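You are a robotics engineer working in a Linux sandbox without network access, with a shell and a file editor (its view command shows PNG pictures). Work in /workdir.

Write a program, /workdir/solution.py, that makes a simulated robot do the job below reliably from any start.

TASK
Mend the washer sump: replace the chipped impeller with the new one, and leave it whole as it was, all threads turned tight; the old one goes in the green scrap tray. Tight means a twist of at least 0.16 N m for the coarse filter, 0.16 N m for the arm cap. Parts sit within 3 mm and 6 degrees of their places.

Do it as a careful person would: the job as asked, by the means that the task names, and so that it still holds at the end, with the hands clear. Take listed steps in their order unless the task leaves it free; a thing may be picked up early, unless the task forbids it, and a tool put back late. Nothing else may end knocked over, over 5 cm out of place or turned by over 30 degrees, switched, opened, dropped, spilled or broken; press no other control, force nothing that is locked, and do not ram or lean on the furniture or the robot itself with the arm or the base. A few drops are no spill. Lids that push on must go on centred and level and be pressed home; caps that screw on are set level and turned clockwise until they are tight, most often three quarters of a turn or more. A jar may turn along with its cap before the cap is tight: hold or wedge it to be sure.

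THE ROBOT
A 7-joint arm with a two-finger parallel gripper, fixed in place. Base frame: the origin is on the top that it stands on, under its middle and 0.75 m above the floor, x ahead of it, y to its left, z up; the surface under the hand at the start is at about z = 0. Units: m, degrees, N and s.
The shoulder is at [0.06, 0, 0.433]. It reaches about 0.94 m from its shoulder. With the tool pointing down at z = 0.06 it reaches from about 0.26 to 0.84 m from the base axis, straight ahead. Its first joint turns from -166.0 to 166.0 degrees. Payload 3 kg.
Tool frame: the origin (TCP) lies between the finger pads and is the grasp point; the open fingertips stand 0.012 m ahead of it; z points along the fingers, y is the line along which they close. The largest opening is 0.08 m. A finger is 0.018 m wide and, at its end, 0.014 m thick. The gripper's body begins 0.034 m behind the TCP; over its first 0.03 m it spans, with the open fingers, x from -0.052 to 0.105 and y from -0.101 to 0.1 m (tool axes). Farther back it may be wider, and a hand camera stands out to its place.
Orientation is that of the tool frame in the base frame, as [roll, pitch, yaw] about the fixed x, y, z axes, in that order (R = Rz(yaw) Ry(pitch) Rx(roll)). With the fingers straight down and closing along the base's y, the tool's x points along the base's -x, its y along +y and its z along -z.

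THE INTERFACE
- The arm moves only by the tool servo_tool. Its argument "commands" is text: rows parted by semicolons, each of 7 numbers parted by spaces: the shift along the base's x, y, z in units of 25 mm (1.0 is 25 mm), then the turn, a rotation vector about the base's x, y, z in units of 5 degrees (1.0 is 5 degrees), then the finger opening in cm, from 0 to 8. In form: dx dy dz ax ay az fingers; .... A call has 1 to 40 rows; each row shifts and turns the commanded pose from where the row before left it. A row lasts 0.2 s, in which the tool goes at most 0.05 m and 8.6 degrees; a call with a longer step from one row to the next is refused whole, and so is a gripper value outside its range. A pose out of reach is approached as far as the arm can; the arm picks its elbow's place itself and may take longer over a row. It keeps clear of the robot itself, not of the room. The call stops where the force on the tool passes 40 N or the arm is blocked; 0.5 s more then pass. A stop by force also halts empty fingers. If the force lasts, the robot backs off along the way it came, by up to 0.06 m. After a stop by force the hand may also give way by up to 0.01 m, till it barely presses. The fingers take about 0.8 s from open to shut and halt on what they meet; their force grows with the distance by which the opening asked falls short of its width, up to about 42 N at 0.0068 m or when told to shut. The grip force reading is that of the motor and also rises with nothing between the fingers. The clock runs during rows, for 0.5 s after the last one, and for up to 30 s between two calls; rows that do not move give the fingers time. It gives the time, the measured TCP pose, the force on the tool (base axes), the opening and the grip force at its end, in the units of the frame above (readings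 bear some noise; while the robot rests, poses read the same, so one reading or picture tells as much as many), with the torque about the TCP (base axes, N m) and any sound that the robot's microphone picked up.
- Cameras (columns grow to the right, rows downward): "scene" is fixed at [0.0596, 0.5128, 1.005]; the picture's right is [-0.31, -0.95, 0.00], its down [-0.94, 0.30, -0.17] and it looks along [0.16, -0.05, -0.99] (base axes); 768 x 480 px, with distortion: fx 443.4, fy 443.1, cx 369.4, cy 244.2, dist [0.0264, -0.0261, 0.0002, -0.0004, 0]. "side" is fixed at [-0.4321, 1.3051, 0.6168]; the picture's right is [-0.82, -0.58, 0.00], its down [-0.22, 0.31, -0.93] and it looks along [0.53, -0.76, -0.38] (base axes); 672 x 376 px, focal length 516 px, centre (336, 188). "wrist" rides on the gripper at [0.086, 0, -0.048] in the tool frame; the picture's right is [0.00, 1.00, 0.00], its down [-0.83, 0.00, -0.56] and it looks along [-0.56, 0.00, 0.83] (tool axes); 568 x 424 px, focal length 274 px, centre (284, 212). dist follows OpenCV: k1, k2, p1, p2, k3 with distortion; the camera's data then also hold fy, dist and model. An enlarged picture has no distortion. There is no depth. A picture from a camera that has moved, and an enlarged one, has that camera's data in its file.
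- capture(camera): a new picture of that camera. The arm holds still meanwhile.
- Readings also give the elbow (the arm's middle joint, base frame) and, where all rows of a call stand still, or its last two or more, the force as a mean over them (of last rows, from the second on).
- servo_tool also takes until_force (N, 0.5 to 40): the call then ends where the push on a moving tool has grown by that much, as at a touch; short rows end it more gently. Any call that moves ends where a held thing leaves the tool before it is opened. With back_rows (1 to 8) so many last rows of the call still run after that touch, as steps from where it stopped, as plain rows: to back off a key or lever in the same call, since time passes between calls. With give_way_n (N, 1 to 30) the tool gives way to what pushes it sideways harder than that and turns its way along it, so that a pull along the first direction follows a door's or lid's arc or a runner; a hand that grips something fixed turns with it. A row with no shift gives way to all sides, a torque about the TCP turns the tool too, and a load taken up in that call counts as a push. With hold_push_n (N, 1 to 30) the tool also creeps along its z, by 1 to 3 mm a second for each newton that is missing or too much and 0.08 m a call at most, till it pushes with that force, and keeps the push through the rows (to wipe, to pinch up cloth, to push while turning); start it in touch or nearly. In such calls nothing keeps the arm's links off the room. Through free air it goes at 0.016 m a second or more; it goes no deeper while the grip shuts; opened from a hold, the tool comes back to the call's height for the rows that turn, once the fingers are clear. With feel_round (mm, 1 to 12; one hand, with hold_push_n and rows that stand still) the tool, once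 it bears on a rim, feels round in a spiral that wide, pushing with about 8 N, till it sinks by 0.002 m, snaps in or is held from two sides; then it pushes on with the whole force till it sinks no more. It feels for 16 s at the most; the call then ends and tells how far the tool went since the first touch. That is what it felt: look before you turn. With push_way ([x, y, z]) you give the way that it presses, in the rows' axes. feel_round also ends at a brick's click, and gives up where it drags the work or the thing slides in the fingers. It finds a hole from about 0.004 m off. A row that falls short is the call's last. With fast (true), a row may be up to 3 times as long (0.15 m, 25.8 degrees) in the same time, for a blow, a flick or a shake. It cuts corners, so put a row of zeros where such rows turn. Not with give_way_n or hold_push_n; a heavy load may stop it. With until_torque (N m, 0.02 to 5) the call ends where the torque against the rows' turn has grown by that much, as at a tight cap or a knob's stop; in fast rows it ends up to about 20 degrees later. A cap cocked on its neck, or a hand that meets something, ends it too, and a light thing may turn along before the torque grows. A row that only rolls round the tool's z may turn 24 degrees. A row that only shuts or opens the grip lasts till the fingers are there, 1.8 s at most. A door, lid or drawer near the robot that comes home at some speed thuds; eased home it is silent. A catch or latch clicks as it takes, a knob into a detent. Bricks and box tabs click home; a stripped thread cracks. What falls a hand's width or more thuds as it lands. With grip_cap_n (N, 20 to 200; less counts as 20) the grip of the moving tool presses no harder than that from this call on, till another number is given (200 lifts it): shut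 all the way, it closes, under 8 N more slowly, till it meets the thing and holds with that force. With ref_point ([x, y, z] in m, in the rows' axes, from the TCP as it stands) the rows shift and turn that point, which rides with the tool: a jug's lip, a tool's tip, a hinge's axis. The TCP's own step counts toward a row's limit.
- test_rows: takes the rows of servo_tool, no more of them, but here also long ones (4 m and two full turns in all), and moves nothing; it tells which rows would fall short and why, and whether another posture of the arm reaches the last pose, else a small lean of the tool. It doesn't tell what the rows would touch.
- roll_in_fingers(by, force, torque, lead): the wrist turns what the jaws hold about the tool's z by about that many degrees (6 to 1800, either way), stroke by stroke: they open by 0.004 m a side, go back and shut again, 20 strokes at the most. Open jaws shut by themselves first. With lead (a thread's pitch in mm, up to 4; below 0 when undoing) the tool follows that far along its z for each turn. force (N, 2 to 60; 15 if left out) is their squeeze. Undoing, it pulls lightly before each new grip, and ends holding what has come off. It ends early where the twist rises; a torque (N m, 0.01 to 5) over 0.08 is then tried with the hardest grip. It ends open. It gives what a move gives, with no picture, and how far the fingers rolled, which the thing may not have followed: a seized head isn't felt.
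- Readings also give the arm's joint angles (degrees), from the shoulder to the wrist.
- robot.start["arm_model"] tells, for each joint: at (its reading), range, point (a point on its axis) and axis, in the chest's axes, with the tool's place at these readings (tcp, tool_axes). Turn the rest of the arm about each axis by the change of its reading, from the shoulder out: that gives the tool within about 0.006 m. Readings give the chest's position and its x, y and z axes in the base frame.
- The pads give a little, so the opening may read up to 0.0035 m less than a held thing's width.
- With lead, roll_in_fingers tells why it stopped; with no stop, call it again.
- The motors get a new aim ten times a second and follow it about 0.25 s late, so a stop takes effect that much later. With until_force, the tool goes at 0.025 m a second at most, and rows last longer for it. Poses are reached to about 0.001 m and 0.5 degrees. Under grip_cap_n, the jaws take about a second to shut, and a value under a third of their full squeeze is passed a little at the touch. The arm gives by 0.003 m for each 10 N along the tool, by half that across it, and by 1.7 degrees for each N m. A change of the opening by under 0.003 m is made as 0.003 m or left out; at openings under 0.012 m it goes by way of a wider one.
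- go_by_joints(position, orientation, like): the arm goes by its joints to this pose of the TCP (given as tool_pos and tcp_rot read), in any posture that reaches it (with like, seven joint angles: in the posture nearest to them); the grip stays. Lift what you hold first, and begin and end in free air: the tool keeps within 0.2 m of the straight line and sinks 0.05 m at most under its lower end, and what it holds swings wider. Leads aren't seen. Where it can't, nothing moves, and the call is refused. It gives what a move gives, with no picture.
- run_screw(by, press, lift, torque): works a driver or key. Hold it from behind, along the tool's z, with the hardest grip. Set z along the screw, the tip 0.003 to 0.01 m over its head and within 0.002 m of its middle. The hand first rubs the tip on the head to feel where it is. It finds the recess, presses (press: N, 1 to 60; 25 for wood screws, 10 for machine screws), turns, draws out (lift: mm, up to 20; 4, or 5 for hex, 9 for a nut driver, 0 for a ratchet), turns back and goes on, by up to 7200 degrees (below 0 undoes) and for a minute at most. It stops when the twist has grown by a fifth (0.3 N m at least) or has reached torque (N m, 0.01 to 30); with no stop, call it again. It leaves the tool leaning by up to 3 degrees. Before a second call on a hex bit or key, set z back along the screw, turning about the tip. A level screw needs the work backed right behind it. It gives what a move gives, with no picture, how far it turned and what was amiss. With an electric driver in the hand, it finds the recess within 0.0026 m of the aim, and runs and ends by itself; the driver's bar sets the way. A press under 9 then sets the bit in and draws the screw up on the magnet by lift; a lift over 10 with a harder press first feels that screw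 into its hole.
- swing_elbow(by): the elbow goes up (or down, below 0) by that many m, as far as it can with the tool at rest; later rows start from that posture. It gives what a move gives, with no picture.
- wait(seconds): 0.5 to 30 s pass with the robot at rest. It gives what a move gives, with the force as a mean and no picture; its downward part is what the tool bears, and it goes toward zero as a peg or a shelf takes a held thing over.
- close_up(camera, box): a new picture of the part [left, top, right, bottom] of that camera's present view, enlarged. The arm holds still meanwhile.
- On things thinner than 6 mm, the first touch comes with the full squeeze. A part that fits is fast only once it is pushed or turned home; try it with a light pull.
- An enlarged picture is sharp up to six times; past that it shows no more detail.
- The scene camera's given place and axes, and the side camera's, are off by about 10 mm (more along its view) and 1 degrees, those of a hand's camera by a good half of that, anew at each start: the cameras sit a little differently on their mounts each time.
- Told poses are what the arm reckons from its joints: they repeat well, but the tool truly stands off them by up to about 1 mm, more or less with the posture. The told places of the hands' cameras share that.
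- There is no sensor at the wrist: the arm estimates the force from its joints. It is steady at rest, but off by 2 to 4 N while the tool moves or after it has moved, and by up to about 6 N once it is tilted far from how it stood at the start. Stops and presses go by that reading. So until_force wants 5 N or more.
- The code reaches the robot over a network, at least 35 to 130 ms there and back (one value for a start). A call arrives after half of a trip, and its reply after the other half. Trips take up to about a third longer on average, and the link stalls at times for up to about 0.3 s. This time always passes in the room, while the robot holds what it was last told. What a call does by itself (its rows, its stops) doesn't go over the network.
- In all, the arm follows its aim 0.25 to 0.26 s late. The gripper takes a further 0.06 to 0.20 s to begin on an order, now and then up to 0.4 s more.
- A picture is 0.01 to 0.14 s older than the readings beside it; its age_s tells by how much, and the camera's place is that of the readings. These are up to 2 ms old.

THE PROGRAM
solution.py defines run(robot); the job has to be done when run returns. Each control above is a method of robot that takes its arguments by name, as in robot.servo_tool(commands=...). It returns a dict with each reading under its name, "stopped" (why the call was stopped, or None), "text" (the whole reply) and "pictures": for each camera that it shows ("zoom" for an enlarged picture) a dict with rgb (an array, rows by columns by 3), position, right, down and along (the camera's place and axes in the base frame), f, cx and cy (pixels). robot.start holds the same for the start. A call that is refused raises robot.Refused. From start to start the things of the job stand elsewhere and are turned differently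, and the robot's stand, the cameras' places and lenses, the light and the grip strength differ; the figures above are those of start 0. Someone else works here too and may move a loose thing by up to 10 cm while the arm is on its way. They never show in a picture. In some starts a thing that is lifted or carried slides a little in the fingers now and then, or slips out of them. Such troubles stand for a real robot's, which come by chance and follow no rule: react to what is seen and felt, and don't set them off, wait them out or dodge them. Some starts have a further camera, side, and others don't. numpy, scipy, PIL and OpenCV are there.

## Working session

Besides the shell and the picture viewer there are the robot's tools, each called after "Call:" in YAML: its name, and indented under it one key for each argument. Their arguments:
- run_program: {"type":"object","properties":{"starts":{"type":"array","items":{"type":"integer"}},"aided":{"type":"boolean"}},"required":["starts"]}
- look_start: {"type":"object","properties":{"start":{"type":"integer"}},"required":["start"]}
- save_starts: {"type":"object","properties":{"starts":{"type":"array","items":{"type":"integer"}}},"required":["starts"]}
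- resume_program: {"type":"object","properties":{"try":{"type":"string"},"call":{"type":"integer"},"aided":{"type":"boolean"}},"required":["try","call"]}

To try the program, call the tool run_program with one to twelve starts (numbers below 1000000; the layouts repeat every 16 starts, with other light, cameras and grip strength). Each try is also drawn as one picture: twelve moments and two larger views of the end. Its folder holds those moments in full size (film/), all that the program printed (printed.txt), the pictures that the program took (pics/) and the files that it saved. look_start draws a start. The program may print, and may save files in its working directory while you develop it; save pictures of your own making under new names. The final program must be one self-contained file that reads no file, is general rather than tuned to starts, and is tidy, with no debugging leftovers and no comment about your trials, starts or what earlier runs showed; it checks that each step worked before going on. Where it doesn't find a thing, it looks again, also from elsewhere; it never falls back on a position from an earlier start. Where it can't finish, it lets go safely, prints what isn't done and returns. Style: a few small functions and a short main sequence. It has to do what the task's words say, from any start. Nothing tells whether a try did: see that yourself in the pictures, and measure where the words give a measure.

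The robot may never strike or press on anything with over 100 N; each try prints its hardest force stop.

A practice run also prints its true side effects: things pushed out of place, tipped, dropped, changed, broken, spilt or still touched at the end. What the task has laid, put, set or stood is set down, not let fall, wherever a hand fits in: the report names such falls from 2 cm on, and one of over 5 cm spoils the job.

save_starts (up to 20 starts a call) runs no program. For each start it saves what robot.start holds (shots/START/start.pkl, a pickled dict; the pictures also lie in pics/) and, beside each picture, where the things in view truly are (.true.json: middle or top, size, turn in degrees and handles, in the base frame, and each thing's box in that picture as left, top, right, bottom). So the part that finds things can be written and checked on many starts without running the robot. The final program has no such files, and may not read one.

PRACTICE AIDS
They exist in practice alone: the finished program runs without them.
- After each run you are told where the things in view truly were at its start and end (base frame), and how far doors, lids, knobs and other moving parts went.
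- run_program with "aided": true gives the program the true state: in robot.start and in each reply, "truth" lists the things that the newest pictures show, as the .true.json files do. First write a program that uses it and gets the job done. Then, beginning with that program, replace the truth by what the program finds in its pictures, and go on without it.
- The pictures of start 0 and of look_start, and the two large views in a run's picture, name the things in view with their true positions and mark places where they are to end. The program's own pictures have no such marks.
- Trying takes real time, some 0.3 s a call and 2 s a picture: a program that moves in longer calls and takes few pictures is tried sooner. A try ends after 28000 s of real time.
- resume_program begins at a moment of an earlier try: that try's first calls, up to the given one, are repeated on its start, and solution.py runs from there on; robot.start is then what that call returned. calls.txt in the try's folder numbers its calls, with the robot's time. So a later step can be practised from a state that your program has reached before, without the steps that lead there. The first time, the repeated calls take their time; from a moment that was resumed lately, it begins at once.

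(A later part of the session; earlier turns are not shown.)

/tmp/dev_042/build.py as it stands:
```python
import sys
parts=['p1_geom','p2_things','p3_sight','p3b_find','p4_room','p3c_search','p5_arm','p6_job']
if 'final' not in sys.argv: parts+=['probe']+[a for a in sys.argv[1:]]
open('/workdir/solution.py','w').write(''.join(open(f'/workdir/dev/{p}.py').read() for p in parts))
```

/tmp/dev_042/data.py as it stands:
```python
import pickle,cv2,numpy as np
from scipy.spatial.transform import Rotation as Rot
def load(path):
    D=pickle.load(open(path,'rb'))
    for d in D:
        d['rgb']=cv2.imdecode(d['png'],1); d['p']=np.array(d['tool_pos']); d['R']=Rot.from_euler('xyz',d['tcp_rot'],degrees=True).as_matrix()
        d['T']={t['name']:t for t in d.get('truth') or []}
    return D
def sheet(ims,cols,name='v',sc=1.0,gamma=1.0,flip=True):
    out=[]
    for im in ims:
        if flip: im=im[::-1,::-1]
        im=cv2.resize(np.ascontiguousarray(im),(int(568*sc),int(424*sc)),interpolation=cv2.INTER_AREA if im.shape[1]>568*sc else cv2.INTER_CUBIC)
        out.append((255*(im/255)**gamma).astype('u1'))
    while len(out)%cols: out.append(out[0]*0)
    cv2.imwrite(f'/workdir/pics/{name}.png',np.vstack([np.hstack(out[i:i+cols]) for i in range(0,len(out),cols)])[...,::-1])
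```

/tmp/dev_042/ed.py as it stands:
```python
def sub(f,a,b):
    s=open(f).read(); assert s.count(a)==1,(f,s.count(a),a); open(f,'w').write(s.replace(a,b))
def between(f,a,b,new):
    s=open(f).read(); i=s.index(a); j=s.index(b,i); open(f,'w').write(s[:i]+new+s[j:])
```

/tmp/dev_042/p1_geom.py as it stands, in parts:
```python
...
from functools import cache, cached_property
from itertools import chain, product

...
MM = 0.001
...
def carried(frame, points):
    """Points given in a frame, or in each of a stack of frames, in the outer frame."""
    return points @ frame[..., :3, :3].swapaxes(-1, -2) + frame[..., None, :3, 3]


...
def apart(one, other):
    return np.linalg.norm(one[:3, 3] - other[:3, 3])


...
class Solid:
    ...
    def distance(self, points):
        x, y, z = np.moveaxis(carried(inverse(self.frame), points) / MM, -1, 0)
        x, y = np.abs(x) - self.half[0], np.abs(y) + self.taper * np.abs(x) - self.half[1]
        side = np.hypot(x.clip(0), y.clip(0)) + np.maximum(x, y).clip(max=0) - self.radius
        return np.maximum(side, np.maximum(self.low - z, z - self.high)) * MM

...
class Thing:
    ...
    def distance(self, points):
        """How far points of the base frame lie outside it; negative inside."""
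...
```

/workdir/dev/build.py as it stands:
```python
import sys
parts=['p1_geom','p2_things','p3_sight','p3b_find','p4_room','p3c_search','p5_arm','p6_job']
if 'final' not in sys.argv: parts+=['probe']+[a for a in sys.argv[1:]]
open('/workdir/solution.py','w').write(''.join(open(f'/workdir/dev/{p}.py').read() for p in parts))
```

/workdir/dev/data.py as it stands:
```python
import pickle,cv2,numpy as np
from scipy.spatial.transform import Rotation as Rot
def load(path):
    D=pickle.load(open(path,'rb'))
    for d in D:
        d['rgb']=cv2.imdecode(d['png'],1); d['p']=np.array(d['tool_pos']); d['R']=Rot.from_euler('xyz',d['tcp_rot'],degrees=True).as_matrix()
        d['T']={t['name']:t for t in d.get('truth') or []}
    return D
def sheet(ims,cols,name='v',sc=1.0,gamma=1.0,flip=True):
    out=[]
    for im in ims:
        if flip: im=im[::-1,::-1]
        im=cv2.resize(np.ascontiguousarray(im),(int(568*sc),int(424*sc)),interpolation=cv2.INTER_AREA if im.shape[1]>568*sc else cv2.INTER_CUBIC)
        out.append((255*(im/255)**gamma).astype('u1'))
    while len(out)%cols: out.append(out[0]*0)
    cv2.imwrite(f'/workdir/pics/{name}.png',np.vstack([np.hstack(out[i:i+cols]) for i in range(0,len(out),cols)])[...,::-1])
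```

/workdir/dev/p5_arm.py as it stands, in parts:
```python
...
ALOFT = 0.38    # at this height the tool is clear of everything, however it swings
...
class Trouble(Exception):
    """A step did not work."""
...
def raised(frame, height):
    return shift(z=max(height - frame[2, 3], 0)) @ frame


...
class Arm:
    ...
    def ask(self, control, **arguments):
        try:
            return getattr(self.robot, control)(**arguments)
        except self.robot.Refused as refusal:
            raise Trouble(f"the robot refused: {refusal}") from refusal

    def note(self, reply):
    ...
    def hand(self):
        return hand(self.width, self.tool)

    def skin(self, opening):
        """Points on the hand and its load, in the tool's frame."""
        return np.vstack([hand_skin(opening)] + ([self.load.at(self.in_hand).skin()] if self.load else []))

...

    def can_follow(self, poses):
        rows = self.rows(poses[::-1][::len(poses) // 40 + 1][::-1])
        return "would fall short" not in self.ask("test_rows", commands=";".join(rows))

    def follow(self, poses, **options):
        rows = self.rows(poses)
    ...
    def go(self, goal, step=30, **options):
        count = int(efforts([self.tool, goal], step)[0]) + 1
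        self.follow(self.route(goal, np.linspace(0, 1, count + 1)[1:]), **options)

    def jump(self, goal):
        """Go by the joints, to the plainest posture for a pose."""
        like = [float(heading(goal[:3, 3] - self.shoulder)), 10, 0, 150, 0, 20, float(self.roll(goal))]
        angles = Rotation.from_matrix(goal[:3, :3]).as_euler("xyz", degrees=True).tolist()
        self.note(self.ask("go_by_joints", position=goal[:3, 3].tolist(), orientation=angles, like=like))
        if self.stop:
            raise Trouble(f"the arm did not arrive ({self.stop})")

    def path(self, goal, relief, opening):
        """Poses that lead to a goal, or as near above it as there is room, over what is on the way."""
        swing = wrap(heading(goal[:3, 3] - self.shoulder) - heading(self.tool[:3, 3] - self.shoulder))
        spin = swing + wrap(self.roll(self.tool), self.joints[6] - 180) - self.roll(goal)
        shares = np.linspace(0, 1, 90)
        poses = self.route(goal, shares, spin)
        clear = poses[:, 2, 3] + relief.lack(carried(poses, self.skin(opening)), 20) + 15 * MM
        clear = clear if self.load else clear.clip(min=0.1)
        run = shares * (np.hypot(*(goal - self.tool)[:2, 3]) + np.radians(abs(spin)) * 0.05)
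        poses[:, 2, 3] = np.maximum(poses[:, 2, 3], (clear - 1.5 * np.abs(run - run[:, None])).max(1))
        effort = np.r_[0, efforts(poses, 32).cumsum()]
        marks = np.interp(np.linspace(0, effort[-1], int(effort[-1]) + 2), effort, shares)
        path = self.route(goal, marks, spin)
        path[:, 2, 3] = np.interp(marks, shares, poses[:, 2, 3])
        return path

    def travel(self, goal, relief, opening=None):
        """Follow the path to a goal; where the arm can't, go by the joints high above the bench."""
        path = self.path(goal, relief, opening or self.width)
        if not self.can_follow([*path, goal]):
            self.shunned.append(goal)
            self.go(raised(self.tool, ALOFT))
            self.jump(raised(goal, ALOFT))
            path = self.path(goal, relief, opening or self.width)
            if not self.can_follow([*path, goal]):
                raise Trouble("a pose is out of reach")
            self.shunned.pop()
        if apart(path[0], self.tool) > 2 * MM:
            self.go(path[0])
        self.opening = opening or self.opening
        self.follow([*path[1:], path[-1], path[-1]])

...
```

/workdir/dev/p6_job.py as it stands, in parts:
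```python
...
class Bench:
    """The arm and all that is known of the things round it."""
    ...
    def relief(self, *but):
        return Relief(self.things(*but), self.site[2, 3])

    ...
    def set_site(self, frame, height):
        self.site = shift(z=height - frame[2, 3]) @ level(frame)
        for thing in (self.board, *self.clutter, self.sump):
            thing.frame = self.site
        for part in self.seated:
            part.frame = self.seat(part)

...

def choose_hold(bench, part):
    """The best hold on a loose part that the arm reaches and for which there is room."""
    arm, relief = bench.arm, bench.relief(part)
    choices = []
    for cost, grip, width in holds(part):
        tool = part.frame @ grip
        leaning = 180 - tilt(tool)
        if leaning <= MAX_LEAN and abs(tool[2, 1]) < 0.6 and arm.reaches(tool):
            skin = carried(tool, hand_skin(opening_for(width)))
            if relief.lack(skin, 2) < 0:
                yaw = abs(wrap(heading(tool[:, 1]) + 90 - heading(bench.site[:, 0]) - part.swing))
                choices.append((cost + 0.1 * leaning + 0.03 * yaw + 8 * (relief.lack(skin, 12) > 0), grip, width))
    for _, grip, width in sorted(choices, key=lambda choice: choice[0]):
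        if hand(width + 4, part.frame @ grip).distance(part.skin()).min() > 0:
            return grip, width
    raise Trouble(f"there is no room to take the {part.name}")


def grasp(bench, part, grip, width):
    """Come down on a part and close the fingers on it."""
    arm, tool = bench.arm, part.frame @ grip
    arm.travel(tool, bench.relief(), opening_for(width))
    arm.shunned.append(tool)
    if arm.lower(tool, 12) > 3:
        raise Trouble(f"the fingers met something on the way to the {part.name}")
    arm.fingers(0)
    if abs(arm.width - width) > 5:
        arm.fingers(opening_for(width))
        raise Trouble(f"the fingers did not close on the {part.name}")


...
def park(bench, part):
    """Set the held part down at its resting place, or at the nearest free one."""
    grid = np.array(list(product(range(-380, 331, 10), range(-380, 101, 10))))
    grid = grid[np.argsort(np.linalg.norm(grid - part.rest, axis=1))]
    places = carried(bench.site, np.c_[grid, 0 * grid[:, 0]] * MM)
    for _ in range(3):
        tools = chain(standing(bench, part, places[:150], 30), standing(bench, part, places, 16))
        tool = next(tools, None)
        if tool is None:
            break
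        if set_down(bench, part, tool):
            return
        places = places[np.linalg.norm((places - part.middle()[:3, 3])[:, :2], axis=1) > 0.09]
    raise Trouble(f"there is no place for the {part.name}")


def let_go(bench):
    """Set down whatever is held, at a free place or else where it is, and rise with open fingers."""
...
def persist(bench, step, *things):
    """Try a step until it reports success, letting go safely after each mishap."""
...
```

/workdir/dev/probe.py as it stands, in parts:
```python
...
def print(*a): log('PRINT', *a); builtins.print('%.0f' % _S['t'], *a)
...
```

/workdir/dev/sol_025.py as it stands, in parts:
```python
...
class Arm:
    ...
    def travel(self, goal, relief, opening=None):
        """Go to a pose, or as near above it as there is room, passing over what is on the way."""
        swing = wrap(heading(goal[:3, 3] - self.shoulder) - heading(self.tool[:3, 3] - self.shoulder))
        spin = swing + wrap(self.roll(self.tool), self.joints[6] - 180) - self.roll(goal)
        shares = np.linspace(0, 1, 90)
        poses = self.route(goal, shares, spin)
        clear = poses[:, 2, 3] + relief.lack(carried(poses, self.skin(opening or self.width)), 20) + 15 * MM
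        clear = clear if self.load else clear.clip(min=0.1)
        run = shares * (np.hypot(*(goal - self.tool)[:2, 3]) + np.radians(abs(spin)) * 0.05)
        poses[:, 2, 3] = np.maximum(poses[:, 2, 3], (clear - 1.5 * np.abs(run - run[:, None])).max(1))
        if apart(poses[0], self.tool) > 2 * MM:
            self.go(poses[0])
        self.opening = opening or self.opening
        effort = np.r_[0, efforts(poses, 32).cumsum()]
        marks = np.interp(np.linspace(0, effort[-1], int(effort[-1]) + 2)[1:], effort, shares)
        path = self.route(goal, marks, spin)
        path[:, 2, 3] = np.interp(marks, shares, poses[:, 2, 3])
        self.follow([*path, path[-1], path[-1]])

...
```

```bash
cd /workdir/dev && for s in 337 338; do grep -B14 -A3 "no room" /workdir/runs/049_start$s/log.txt | grep -v PIC | cut -c1-170 | head -60; done; cat lib.py
```

```text
 579.2 c259      = fit scrap tray(-250.2 25.6 11.2 y-180.0 t0.0) -> q0.36 n351 (-250.2 25.3 11.1 y-180.1 t0.0)   
 579.2 c259    < locate -> True   
 579.2 c259    > locate chipped impeller(-71.2 -0.6 88.8 y0.3 t0.2)
 582.2 c262      = search chipped impeller(-71.2 -0.6 88.8 y0.3 t0.2) -> (-69.5 -5.3 31.1 y-55.5 t8.0) [14.7s]  
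 599.3 c265      = search chipped impeller(-69.5 -5.3 31.1 y-55.5 t8.0) -> (-70.5 1.9 18.8 y-241.9 t2.2) [16.4s]  
 599.3 c265      = fit chipped impeller(-70.5 1.9 18.8 y-241.9 t0.0) -> q0.31 n139 (-71.1 1.4 18.9 y-240.4 t0.0)   
 617.8 c268      = fit chipped impeller(-71.1 1.4 18.9 y-240.4 t0.0) -> q0.22 n145 (-71.2 0.5 20.0 y-240.7 t0.0)   
 617.8 c268      = search chipped impeller(-71.1 1.4 18.9 y-240.4 t0.0) -> (-70.6 3.0 17.3 y-125.1 t5.2) [15.3s]  
 617.8 c268      = fit chipped impeller(-70.6 3.0 17.3 y-125.1 t0.0) -> q0.29 n94 (-72.5 2.4 16.6 y-120.1 t0.0)   
 617.8 c268    < locate -> True [47.1s]  
 617.8 c268    > take chipped impeller(-72.5 2.4 16.6 y-120.1 t0.0)
 617.8 c268  PRINT Trying again: there is no room to take the chipped impeller
 617.8 c268  > let_go 
 635.6 c269  < let_go -> None   
 637.7 c272  = fit sump(0.7 -0.3 -0.0 y0.0 t0.0) -> q0.32 n1166 (0.8 -0.3 -0.0 y0.0 t0.0)   
 637.7 c272  > scrap chipped impeller(-72.5 2.4 16.6 y-120.1 t0.0)
 637.7 c272    > locate scrap tray(-250.2 25.3 11.1 y-180.1 t0.0)
 641.2 c275      = fit scrap tray(-250.2 25.3 11.1 y-180.1 t0.0) -> q0.36 n351 (-250.2 25.4 11.4 y-180.0 t0.0)   
 641.2 c275    < locate -> True   
 641.2 c275    > locate chipped impeller(-72.5 2.4 16.6 y-120.1 t0.0)
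 643.7 c278      = fit chipped impeller(-72.5 2.4 16.6 y-120.1 t0.0) -> q0.33 n90 (-71.1 3.0 16.0 y-120.4 t0.0)   
 643.7 c278    < locate -> True   
 643.7 c278    > take chipped impeller(-71.1 3.0 16.0 y-120.4 t0.0)
 643.7 c278  PRINT Trying again: there is no room to take the chipped impeller
 643.7 c278  > let_go 
 646.1 c279  < let_go -> None   
 572.0 c253    > locate chipped impeller(-71.3 -1.8 93.0 y-0.4 t0.3)
 575.0 c256         truth pump cover [ -50.  -149.3   30.9] yaw -1 tilt 0
 575.0 c256      = search chipped impeller(-71.3 -1.8 93.0 y-0.4 t0.3) -> (-69.9 -6.1 32.0 y-175.9 t5.9) [16.1s]  
 593.6 c259      = fit chipped impeller(-69.9 -6.1 32.0 y-175.9 t0.0) -> q0.24 n136 (-71.6 -4.2 27.5 y-182.7 t0.0)   
 593.6 c259      = search chipped impeller(-69.9 -6.1 32.0 y-175.9 t5.9) -> (-71.5 1.7 18.3 y-3.0 t0.9) [16.3s]  
 593.6 c259      = fit chipped impeller(-71.5 1.7 18.3 y-3.0 t0.0) -> q0.31 n142 (-71.7 1.3 18.8 y-2.7 t0.0)   
 612.2 c262      = fit chipped impeller(-71.7 1.3 18.8 y-2.7 t0.0) -> q0.21 n153 (-72.6 1.1 18.4 y-1.9 t0.0)   
 612.2 c262      = search chipped impeller(-71.7 1.3 18.8 y-2.7 t0.0) -> (-70.3 3.2 19.5 y-188.2 t8.5) [16.3s]  
 612.2 c262      = fit chipped impeller(-70.3 3.2 19.5 y-188.2 t8.5) -> q0.26 n116 (-70.5 3.4 17.5 y-188.3 t7.6)   
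 612.2 c262    < locate -> True [49.7s]  
 612.2 c262    > take chipped impeller(-70.5 3.4 17.5 y-188.3 t7.6)
 612.2 c262  PRINT Trying again: there is no room to take the chipped impeller
 612.2 c262  > let_go 
 630.9 c263  < let_go -> None   
import os
for _f in ('p1_geom','p2_things','p3_sight','p3b_find','p4_room','p3c_search','p5_arm','p6_job'):
    if os.path.exists(f'/workdir/dev/{_f}.py'): exec(compile(open(f'/workdir/dev/{_f}.py').read(),f'/workdir/dev/{_f}.py','exec'))
from data import load,sheet
import time
np.set_printoptions(suppress=True,linewidth=200)
NOM=pose([0.086,0,-0.048],Rotation.from_matrix(np.c_[[0,1,0],[-0.8273,0,-0.5616],[-0.5616,0,0.8273]]).as_matrix())
def attach(D,x):
    for d in D:
        p=Picture.of(d); d['tool']=p.camera@inverse(NOM); p.camera=d['tool']@pose(NOM[:3,3]+x[:3],NOM[:3,:3]@Rotation.from_rotvec(x[3:6]).as_matrix()); d['pic']=p
def draw(pic,thing,others=(),sc=2,gamma=.7,im=None,col=(0,255,0)):
    if im is None: im=cv2.resize((255*(pic.rgb/255)**gamma).astype('u1'),None,fx=sc,fy=sc,interpolation=cv2.INTER_CUBIC)
    for x,y in pic.project(seen_edges(pic,thing,list(others))[0]): cv2.circle(im,(int(((x+.5)*sc-.5)*8),int(((y+.5)*sc-.5)*8)),11,col,-1,cv2.LINE_AA,3)
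    return im
def truthpose(t): return shift(*t['centre'])@turn('z',t['yaw'])@shift(z=-t['size'][2]/2)
def six(T): return np.round(np.r_[T[:3,3]/MM,Rotation.from_matrix(T[:3,:3]).as_rotvec(degrees=True)],1)
import pickle,glob
class _R: pass
def stream(run):
    f=open(glob.glob(f'/workdir/runs/{run}*/data.pkl')[0],'rb'); D=[]
    while True:
        try: D.append(pickle.load(f))
        except EOFError: return D
def replay(d):
    """bench and picture as they were at a logged picture"""
    r=_R(); r.start=pickle.load(open('/workdir/shots/3/start.pkl','rb')); b=Bench(r)
    d['rgb']=cv2.imdecode(d['png'],1); p=Picture.of(d)
    if d['cam']=='wrist': p.camera=p.camera@d['corr']
    b.site=b.board.frame=b.clutter[0].frame=b.clutter[1].frame=d['site']; b.arm.tool=d['tool']; b.arm.width=d['width']; b.K={t.name:t for t in (b.sump,b.tray,*b.parts)}
    for n,(f,l) in d['frames'].items(): b.K[n].frame,b.K[n].loose=f,l
    b.seated=[b.K[n] for n in d['seated']]; b.T={t['name']:t for t in d['truth'] or []}
    if d['load']: b.arm.load=b.K[d['load']]; b.arm.in_hand=inverse(d['tool'])@b.arm.load.frame
    return b,p
def crop(im,pic,thing,half=90,sc=2):
    x,y=pic.project(thing.middle()[:3,3][None])[0]*sc
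    return cv2.getRectSubPix(im,(int(half*2*sc*568/424),half*2*sc),(float(x),float(y)))
```

```bash
cd /workdir/runs && for f in 049*/log.txt 044*/log.txt; do echo "== $f"; awk '/> (take_off|put_on|scrap|park|insert|locate|take|let_go|is_seated|look_round)/{ctx=$0; sub(/^ *[0-9.]+ c[0-9]+ +> /,"",ctx)} /SHORT/{s=$0; sub(/.*\(row/,"row",s); print substr(ctx,1,70), "::", substr(s,1,50)}' $f | sort | uniq -c | head -12; done
```

```text
== 049_start320/log.txt
      1 locate coarse filter(-203.9 -296.9 78.0 y-269.8 t0.1) :: row 12: the arm is stretched; short by 0.011 m and
      1 locate coarse filter(-203.9 -296.9 78.0 y-269.8 t0.1) :: row 16: the arm is stretched; short by 0.006 m and
      1 locate coarse filter(-203.9 -296.9 78.0 y-269.8 t0.1) :: row 16: the arm is stretched; short by 0.01 m and 
      1 locate coarse filter(-203.9 -296.9 78.0 y-269.8 t0.1) :: row 16: the arm is stretched; short by 0.02 m and 
      1 locate coarse filter(-203.9 -296.9 78.0 y-269.8 t0.1) :: row 17: the arm would meet the robot's body; short
      1 locate coarse filter(-203.9 -296.9 78.0 y-269.8 t0.1) :: row 26: the arm would meet the robot's body; short
      1 park coarse filter(-167.7 -224.0 28.8 y-92.9 t83.9) :: row 24: the arm would meet the robot's body; short
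      1 park coarse filter(-168.0 -223.8 372.9 y-92.8 t83.9) :: row 23: the arm would meet the robot's body; short
      1 park coarse filter(-170.8 -224.5 28.4 y-92.3 t84.3) :: row 25: the arm would meet the robot's body; short
      1 park coarse filter(-171.1 -223.7 371.9 y-92.1 t84.5) :: row 25: the arm would meet the robot's body; short
      1 park coarse filter(-171.1 -224.1 29.7 y-92.1 t84.5) :: row 25: the arm would meet the robot's body; short
      1 park coarse filter(-171.1 -224.5 373.0 y-92.3 t84.2) :: row 25: the arm would meet the robot's body; short
== 049_start325/log.txt
== 049_start337/log.txt
      1 look_round  :: row 27: joint 1, 2, 7 at its end (1 is at the shou
== 049_start338/log.txt
== 049_start339/log.txt
== 049_start341/log.txt
== 044_start320/log.txt
== 044_start321/log.txt
== 044_start322/log.txt
== 044_start323/log.txt
== 044_start325/log.txt
      1 locate fine filter(-73.1 -182.5 32.8 y0.3 t0.4) :: row 10: the arm would meet the robot's body; short
      1 locate fine filter(-73.1 -182.5 32.8 y0.3 t0.4) :: row 15: the arm is stretched; short by 0.026 m and
      1 locate fine filter(-73.1 -182.5 32.8 y0.3 t0.4) :: row 19: the arm is stretched; short by 0.007 m and
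== 044_start326/log.txt
== 044_start335/log.txt
      1 park fine filter(-90.4 -316.8 33.9 y-24.5 t83.2) :: row 31: joint 2, 7 at its end (1 is at the shoulde
      1 take fine filter(-90.4 -316.8 24.2 y-24.6 t83.3) :: row 5: the arm would meet the robot's body; short 
      1 take fine filter(-90.4 -316.8 24.2 y-24.6 t83.3) :: row 8: the arm would meet the robot's body; short 
      1 take fine filter(-91.2 -317.3 24.3 y-22.8 t85.9) :: row 12: joint 3, 6 at its end (1 is at the shoulde
      1 take fine filter(-91.2 -317.3 24.3 y-22.8 t85.9) :: row 6: joint 6 at its end (1 is at the shoulder); 
== 044_start336/log.txt
```

```bash
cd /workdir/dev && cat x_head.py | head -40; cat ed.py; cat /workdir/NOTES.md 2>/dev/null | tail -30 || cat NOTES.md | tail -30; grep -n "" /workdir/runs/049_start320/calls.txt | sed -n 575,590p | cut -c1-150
```

```text
import numpy as np
from scipy.spatial.transform import Rotation
class X:
    def __init__(s, robot): s.r = robot; s.last = robot.start; s.f = 0; s.F0 = np.array(robot.start['ft_force'])
    def show(s, tag, r, quiet=False):
        s.last = r
        if not quiet: print(tag, np.round(np.array(r['tool_pos'])*1000, 1), r['tcp_rot'], 'F', r['ft_force'], r['ft_torque'], (r['stopped'] or '')[:60], [l for l in r['text'].splitlines() if 'sound' in l] or '')
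    def mv(s, tag, rows, still=3, quiet=False, **k):
        rows = [list(r) + [0] * (6 - len(r)) for r in rows] + [[0] * 6] * still
        s.show(tag, s.r.servo_tool(commands=';'.join(' '.join('%.4f' % v for v in [*np.divide(r[:3], 25), *np.divide(r[3:], 5), s.f]) for r in rows), **k), quiet)
    def truth(s, *names):
        r = s.r.capture(camera='wrist'); print('   truth', [(t['name'][:6], t.get('centre'), t.get('yaw')) for t in r.get('truth', []) if t['name'] in names])
    @property
    def z(s): return s.last['tool_pos'][2] * 1000
    @property
    def F(s): return s.last['ft_force'][2]
    def press(x):
        x.mv('', [(0,0,-1.5)]*20, still=0, until_force=6, quiet=True)
        x.mv('press', [(0,0,-1)]*16, still=0, until_force=28)
    def test(x, tag='test'):
        z, F = x.z, x.F
        x.mv('', [(0,0,1)]*3, quiet=True); free = x.z - z > 1.8
        print('  ', tag, 'FREE' if free else 'fast', 'dz %.1f dF %.1f' % (x.z - z, x.F - F))
        if not free: x.mv('', [(0,0,-1)]*3, quiet=True)
        return free
    def grip(x, f, **k):
        x.f = f; x.mv('', [], quiet=True, **k)
    def pos(x): return np.array(x.last['tool_pos']) * 1000
    def goto(x, p, rot=None):
        r = (Rotation.from_euler('xyz', rot, degrees=True) * Rotation.from_euler('xyz', x.last['tcp_rot'], degrees=True).inv()).as_rotvec(degrees=True) if rot is not None else np.zeros(3)
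        n = int(max(np.abs(r).max() / 6, np.abs(p - x.pos()).max() / 10)) + 1
        x.mv('', [np.r_[p - x.pos(), r] / n] * n, quiet=True)
    def reset(x, home, rot=(180, 0, 135.3)):
        x.mv('', [(0,0,-1)]*20, still=0, until_force=7, quiet=True)
        x.grip(3.8); x.goto(home + (0,0,1), rot); x.grip(0)
        x.mv('', [(0,0,-1)]*16, still=0, until_force=30, quiet=True)
        x.grip(3.8); x.goto(home, rot); x.grip(0)
    def seq(x, tag, *calls, **k):
        out = ['(%.1f/%.1f)' % (x.z, x.F)]
        for rows in calls:
def sub(f,a,b):
    s=open(f).read(); assert s.count(a)==1,(f,s.count(a),a); open(f,'w').write(s.replace(a,b))
def between(f,a,b,new):
    s=open(f).read(); i=s.index(a); j=s.index(b,i); open(f,'w').write(s[:i]+new+s[j:])
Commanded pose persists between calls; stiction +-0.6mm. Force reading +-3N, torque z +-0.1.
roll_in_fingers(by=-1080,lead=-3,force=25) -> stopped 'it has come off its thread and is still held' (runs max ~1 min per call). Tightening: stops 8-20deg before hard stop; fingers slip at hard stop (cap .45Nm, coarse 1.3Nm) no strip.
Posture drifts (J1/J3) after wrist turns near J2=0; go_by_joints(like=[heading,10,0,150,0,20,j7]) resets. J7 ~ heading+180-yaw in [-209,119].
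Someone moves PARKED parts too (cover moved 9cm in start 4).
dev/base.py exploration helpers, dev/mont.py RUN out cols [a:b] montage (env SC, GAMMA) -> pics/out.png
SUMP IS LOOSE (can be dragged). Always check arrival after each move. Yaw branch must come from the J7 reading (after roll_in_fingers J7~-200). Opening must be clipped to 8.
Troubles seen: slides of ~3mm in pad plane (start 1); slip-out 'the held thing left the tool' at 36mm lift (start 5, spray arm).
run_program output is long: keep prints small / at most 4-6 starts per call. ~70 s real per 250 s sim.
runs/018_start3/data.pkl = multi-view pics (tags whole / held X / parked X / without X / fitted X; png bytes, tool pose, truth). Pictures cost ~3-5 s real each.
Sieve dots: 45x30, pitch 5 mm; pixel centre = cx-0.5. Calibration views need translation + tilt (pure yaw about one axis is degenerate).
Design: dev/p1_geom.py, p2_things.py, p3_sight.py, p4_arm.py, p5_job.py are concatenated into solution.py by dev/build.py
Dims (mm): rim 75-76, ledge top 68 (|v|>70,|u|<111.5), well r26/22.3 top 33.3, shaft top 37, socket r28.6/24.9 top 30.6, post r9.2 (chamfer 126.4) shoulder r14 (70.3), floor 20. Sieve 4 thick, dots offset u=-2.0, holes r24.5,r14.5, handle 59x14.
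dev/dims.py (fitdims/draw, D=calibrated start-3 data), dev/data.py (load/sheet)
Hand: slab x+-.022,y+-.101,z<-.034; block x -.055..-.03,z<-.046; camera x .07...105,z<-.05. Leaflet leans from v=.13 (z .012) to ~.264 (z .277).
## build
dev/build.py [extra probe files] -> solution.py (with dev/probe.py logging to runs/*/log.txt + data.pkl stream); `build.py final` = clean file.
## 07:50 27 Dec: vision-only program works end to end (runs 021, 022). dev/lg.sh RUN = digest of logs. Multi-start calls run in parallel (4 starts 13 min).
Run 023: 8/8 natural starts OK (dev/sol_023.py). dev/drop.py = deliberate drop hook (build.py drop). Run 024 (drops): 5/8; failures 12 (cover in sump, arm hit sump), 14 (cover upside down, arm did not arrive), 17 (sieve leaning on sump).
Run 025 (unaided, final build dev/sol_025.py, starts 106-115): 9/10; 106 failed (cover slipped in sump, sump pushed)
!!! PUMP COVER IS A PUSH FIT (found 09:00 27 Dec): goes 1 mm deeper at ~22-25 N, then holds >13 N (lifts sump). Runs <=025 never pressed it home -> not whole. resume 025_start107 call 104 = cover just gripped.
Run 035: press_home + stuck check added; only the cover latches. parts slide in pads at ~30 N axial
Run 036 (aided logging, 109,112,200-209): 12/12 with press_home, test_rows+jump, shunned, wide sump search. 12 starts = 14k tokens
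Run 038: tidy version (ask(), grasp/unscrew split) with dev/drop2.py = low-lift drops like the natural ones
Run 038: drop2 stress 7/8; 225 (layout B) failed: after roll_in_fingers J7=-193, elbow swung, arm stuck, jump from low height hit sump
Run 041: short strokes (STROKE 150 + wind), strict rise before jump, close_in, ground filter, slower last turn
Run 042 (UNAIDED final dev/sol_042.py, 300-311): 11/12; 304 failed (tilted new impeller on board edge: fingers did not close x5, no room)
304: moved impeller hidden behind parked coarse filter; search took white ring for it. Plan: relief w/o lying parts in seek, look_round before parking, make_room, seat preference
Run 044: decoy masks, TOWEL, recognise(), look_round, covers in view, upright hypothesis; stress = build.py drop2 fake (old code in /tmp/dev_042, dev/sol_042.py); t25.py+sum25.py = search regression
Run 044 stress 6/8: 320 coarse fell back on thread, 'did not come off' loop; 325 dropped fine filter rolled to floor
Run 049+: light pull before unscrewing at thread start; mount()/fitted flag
575:575 1317.5 s servo_tool
576:576 1317.6 s test_rows
577:577 1318.4 s servo_tool
578:578 1319.8 s servo_tool
579:579 1321.0 s servo_tool
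580:580 1322.8 s servo_tool
581:581 1323.0 s test_rows
582:582 1325.3 s servo_tool
583:583 1325.5 s capture
584:584 1325.9 s test_rows
585:585 1328.7 s servo_tool
586:586 1328.7 s capture
587:587 1337.8 s test_rows
588:588 1340.0 s servo_tool
589:589 1340.0 s capture
590:590 1349.2 s test_rows
```

```bash
cd /workdir/dev && cp -r /workdir/dev /tmp/dev_049 && python3 - <<'E'
from ed import *
f='p5_arm.py'
sub(f,'''    def can_follow(self, poses):
        rows = self.rows(poses[::-1][::len(poses) // 40 + 1][::-1])
        return "would fall short" not in self.ask("test_rows", commands=";".join(rows))

''','')
between(f,'    def travel(self, goal','        if apart(path[0]','''    def can_travel(self, goal, relief, opening=None):
        poses = [*self.path(goal, relief, opening), goal]
        rows = self.rows(poses[::-1][::len(poses) // 40 + 1][::-1])
        return "would fall short" not in self.ask("test_rows", commands=";".join(rows))

    def travel(self, goal, relief, opening=None):
        """Follow the path to a goal; where the arm can't, go by the joints high above the bench."""
        if not self.can_travel(goal, relief, opening):
            self.shunned.append(goal)
            self.go(raised(self.tool, ALOFT))
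            self.jump(raised(goal, ALOFT))
            if not self.can_travel(goal, relief, opening):
                raise Trouble("a pose is out of reach")
            self.shunned.pop()
        path = self.path(goal, relief, opening)
''')
sub(f,'self.skin(opening)), 20)','self.skin(opening or self.width)), 20)')
f='p6_job.py'
sub(f,'''def choose_hold(bench, part):
''','''def first_of(choices, good):
    """The first good one among the next few choices; else the very first, or None."""
    first = next(choices, None)
    return None if first is None else next(filter(good, chain([first], islice(choices, 20))), first)


def choose_hold(bench, part):
''')
between(f,'    for _, grip, width in sorted(choices','def grasp(','''    fitting = ((grip, width) for _, grip, width in sorted(choices, key=lambda choice: choice[0])
               if hand(width + 4, part.frame @ grip).distance(part.skin()).min() > 0)
    hold = first_of(fitting, lambda hold: arm.can_travel(part.frame @ hold[0], relief))
    if hold is None:
        raise Trouble(f"there is no room to take the {part.name}")
    return hold


''')
sub(f,'''        tool = next(tools, None)
''','''        tool = first_of(tools, lambda tool: bench.arm.can_travel(tool, relief))
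''')
sub(f,'''    places = carried(bench.site, np.c_[grid, 0 * grid[:, 0]] * MM)
''','''    places, relief = carried(bench.site, np.c_[grid, 0 * grid[:, 0]] * MM), bench.relief(part)
''')
sub('p1_geom.py','import chain, product','import chain, islice, product')
E
cat > resume.py <<'E'


def _run(robot):
    f = open(RESUME[0], 'rb'); D = []
    while True:
        try: D.append(pickle.load(f))
        except EOFError: break
    d = min(D, key=lambda d: abs(d['t'] - RESUME[1]))
    first = pickle.load(open(RESUME[2], 'rb')); now = robot.start; robot.start = first
    bench = Bench(robot); bench.arm.note(now); bench.arm.correction = d['corr']; bench.set_site(d['site'], d['site'][2, 3])
    K = {t.name: t for t in (bench.sump, bench.tray, *bench.parts)}
    for n, (fr, l) in d['frames'].items(): K[n].frame, K[n].loose = fr, l
    bench.seated = [K[n] for n in d['seated']]
    for n in RESUME[3]: print(n, persist(bench, put_on, K[n]))
    let_go(bench)
RESUME = '/workdir/runs/049_start320/data.pkl', 1328.7, '/workdir/shots/320/start.pkl', ['coarse filter']
E
python3 build.py resume; awk 'length>120' p[1-6]_*.py p3[bc]*.py; ls /workdir/shots | tr '\n' ' '
```

```text
0 1 10 11 12 13 14 15 2 3 4 5 6 7 8 9 
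```

Call:
save_starts:
  starts: [320]

```text
shots/320: start.pkl, pics/000_scene.true.json, pics/000_wrist.true.json, pics/000_side.true.json
```

Call:
resume_program:
  try: "049_start320"
  call: 586
  aided: true

```text
start 320: the program ran to its end; ended at 1471 s after 60 calls; force stops 0; side effects: none; picture: runs/051_start320/film.png
truly, at the start (base frame, m): new impeller middle [0.118, 0.57, 0.02], turned -70.0 degrees; flat sieve middle [0.32, 0.347, 0.08], turned -90.0 degrees; fine filter middle [0.284, 0.343, 0.053], turned -90.0 degrees; bearing ring middle [0.32, 0.271, 0.085], turned -90.0 degrees; spray arm middle [0.32, 0.271, 0.107], turned -90.0 degrees; coarse filter middle [0.284, 0.343, 0.06], turned -90.0 degrees; arm cap middle [0.32, 0.271, 0.125], turned -90.0 degrees; scrap tray top [0.285, 0.605, 0.016], turned 160.0 degrees
truly, at the end (base frame, m): new impeller middle [0.32, 0.417, 0.033], turned -90.0 degrees; flat sieve middle [0.318, 0.346, 0.08], turned -90.0 degrees; fine filter middle [0.283, 0.342, 0.053], turned -90.0 degrees; bearing ring middle [0.055, 0.619, 0.013], turned -93.0 degrees; spray arm middle [-0.051, 0.547, 0.009], turned -89.0 degrees; coarse filter middle [0.283, 0.341, 0.06], turned 121.0 degrees; arm cap middle [0.049, 0.688, 0.009], turned 23.0 degrees; chipped impeller middle [0.286, 0.605, 0.029], turned -90.0 degrees; scrap tray top [0.285, 0.605, 0.016], turned 160.0 degrees; washer sump middle [0.319, 0.345, 0.07], turned -90.0 degrees; dishwasher sump board middle [0.39, 0.347, 0.006], turned -90.0 degrees; leaflet middle [0.547, 0.347, 0.145], turned -90.0 degrees; green scrap tray middle [0.285, 0.605, 0.023], turned 160.0 degrees
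1470 coarse filter True
```

```bash
cd /workdir/dev && cat > drop3.py <<'E'
DROP_SEED, DROP_P = 7, {'': 0, 'coarse filter': .7, 'fine filter': .8, 'bearing ring': .3}
E
sed -i 's/want = _RNG\[.r.\].uniform(5, 45)/want = _RNG["r"].uniform(*DROP_MM)/' drop2.py && echo "DROP_MM = 5, 45" >> drop2.py && echo "DROP_MM = 25, 90" >> drop3.py && python3 build.py drop2 drop3
```

```text
(no output)
```

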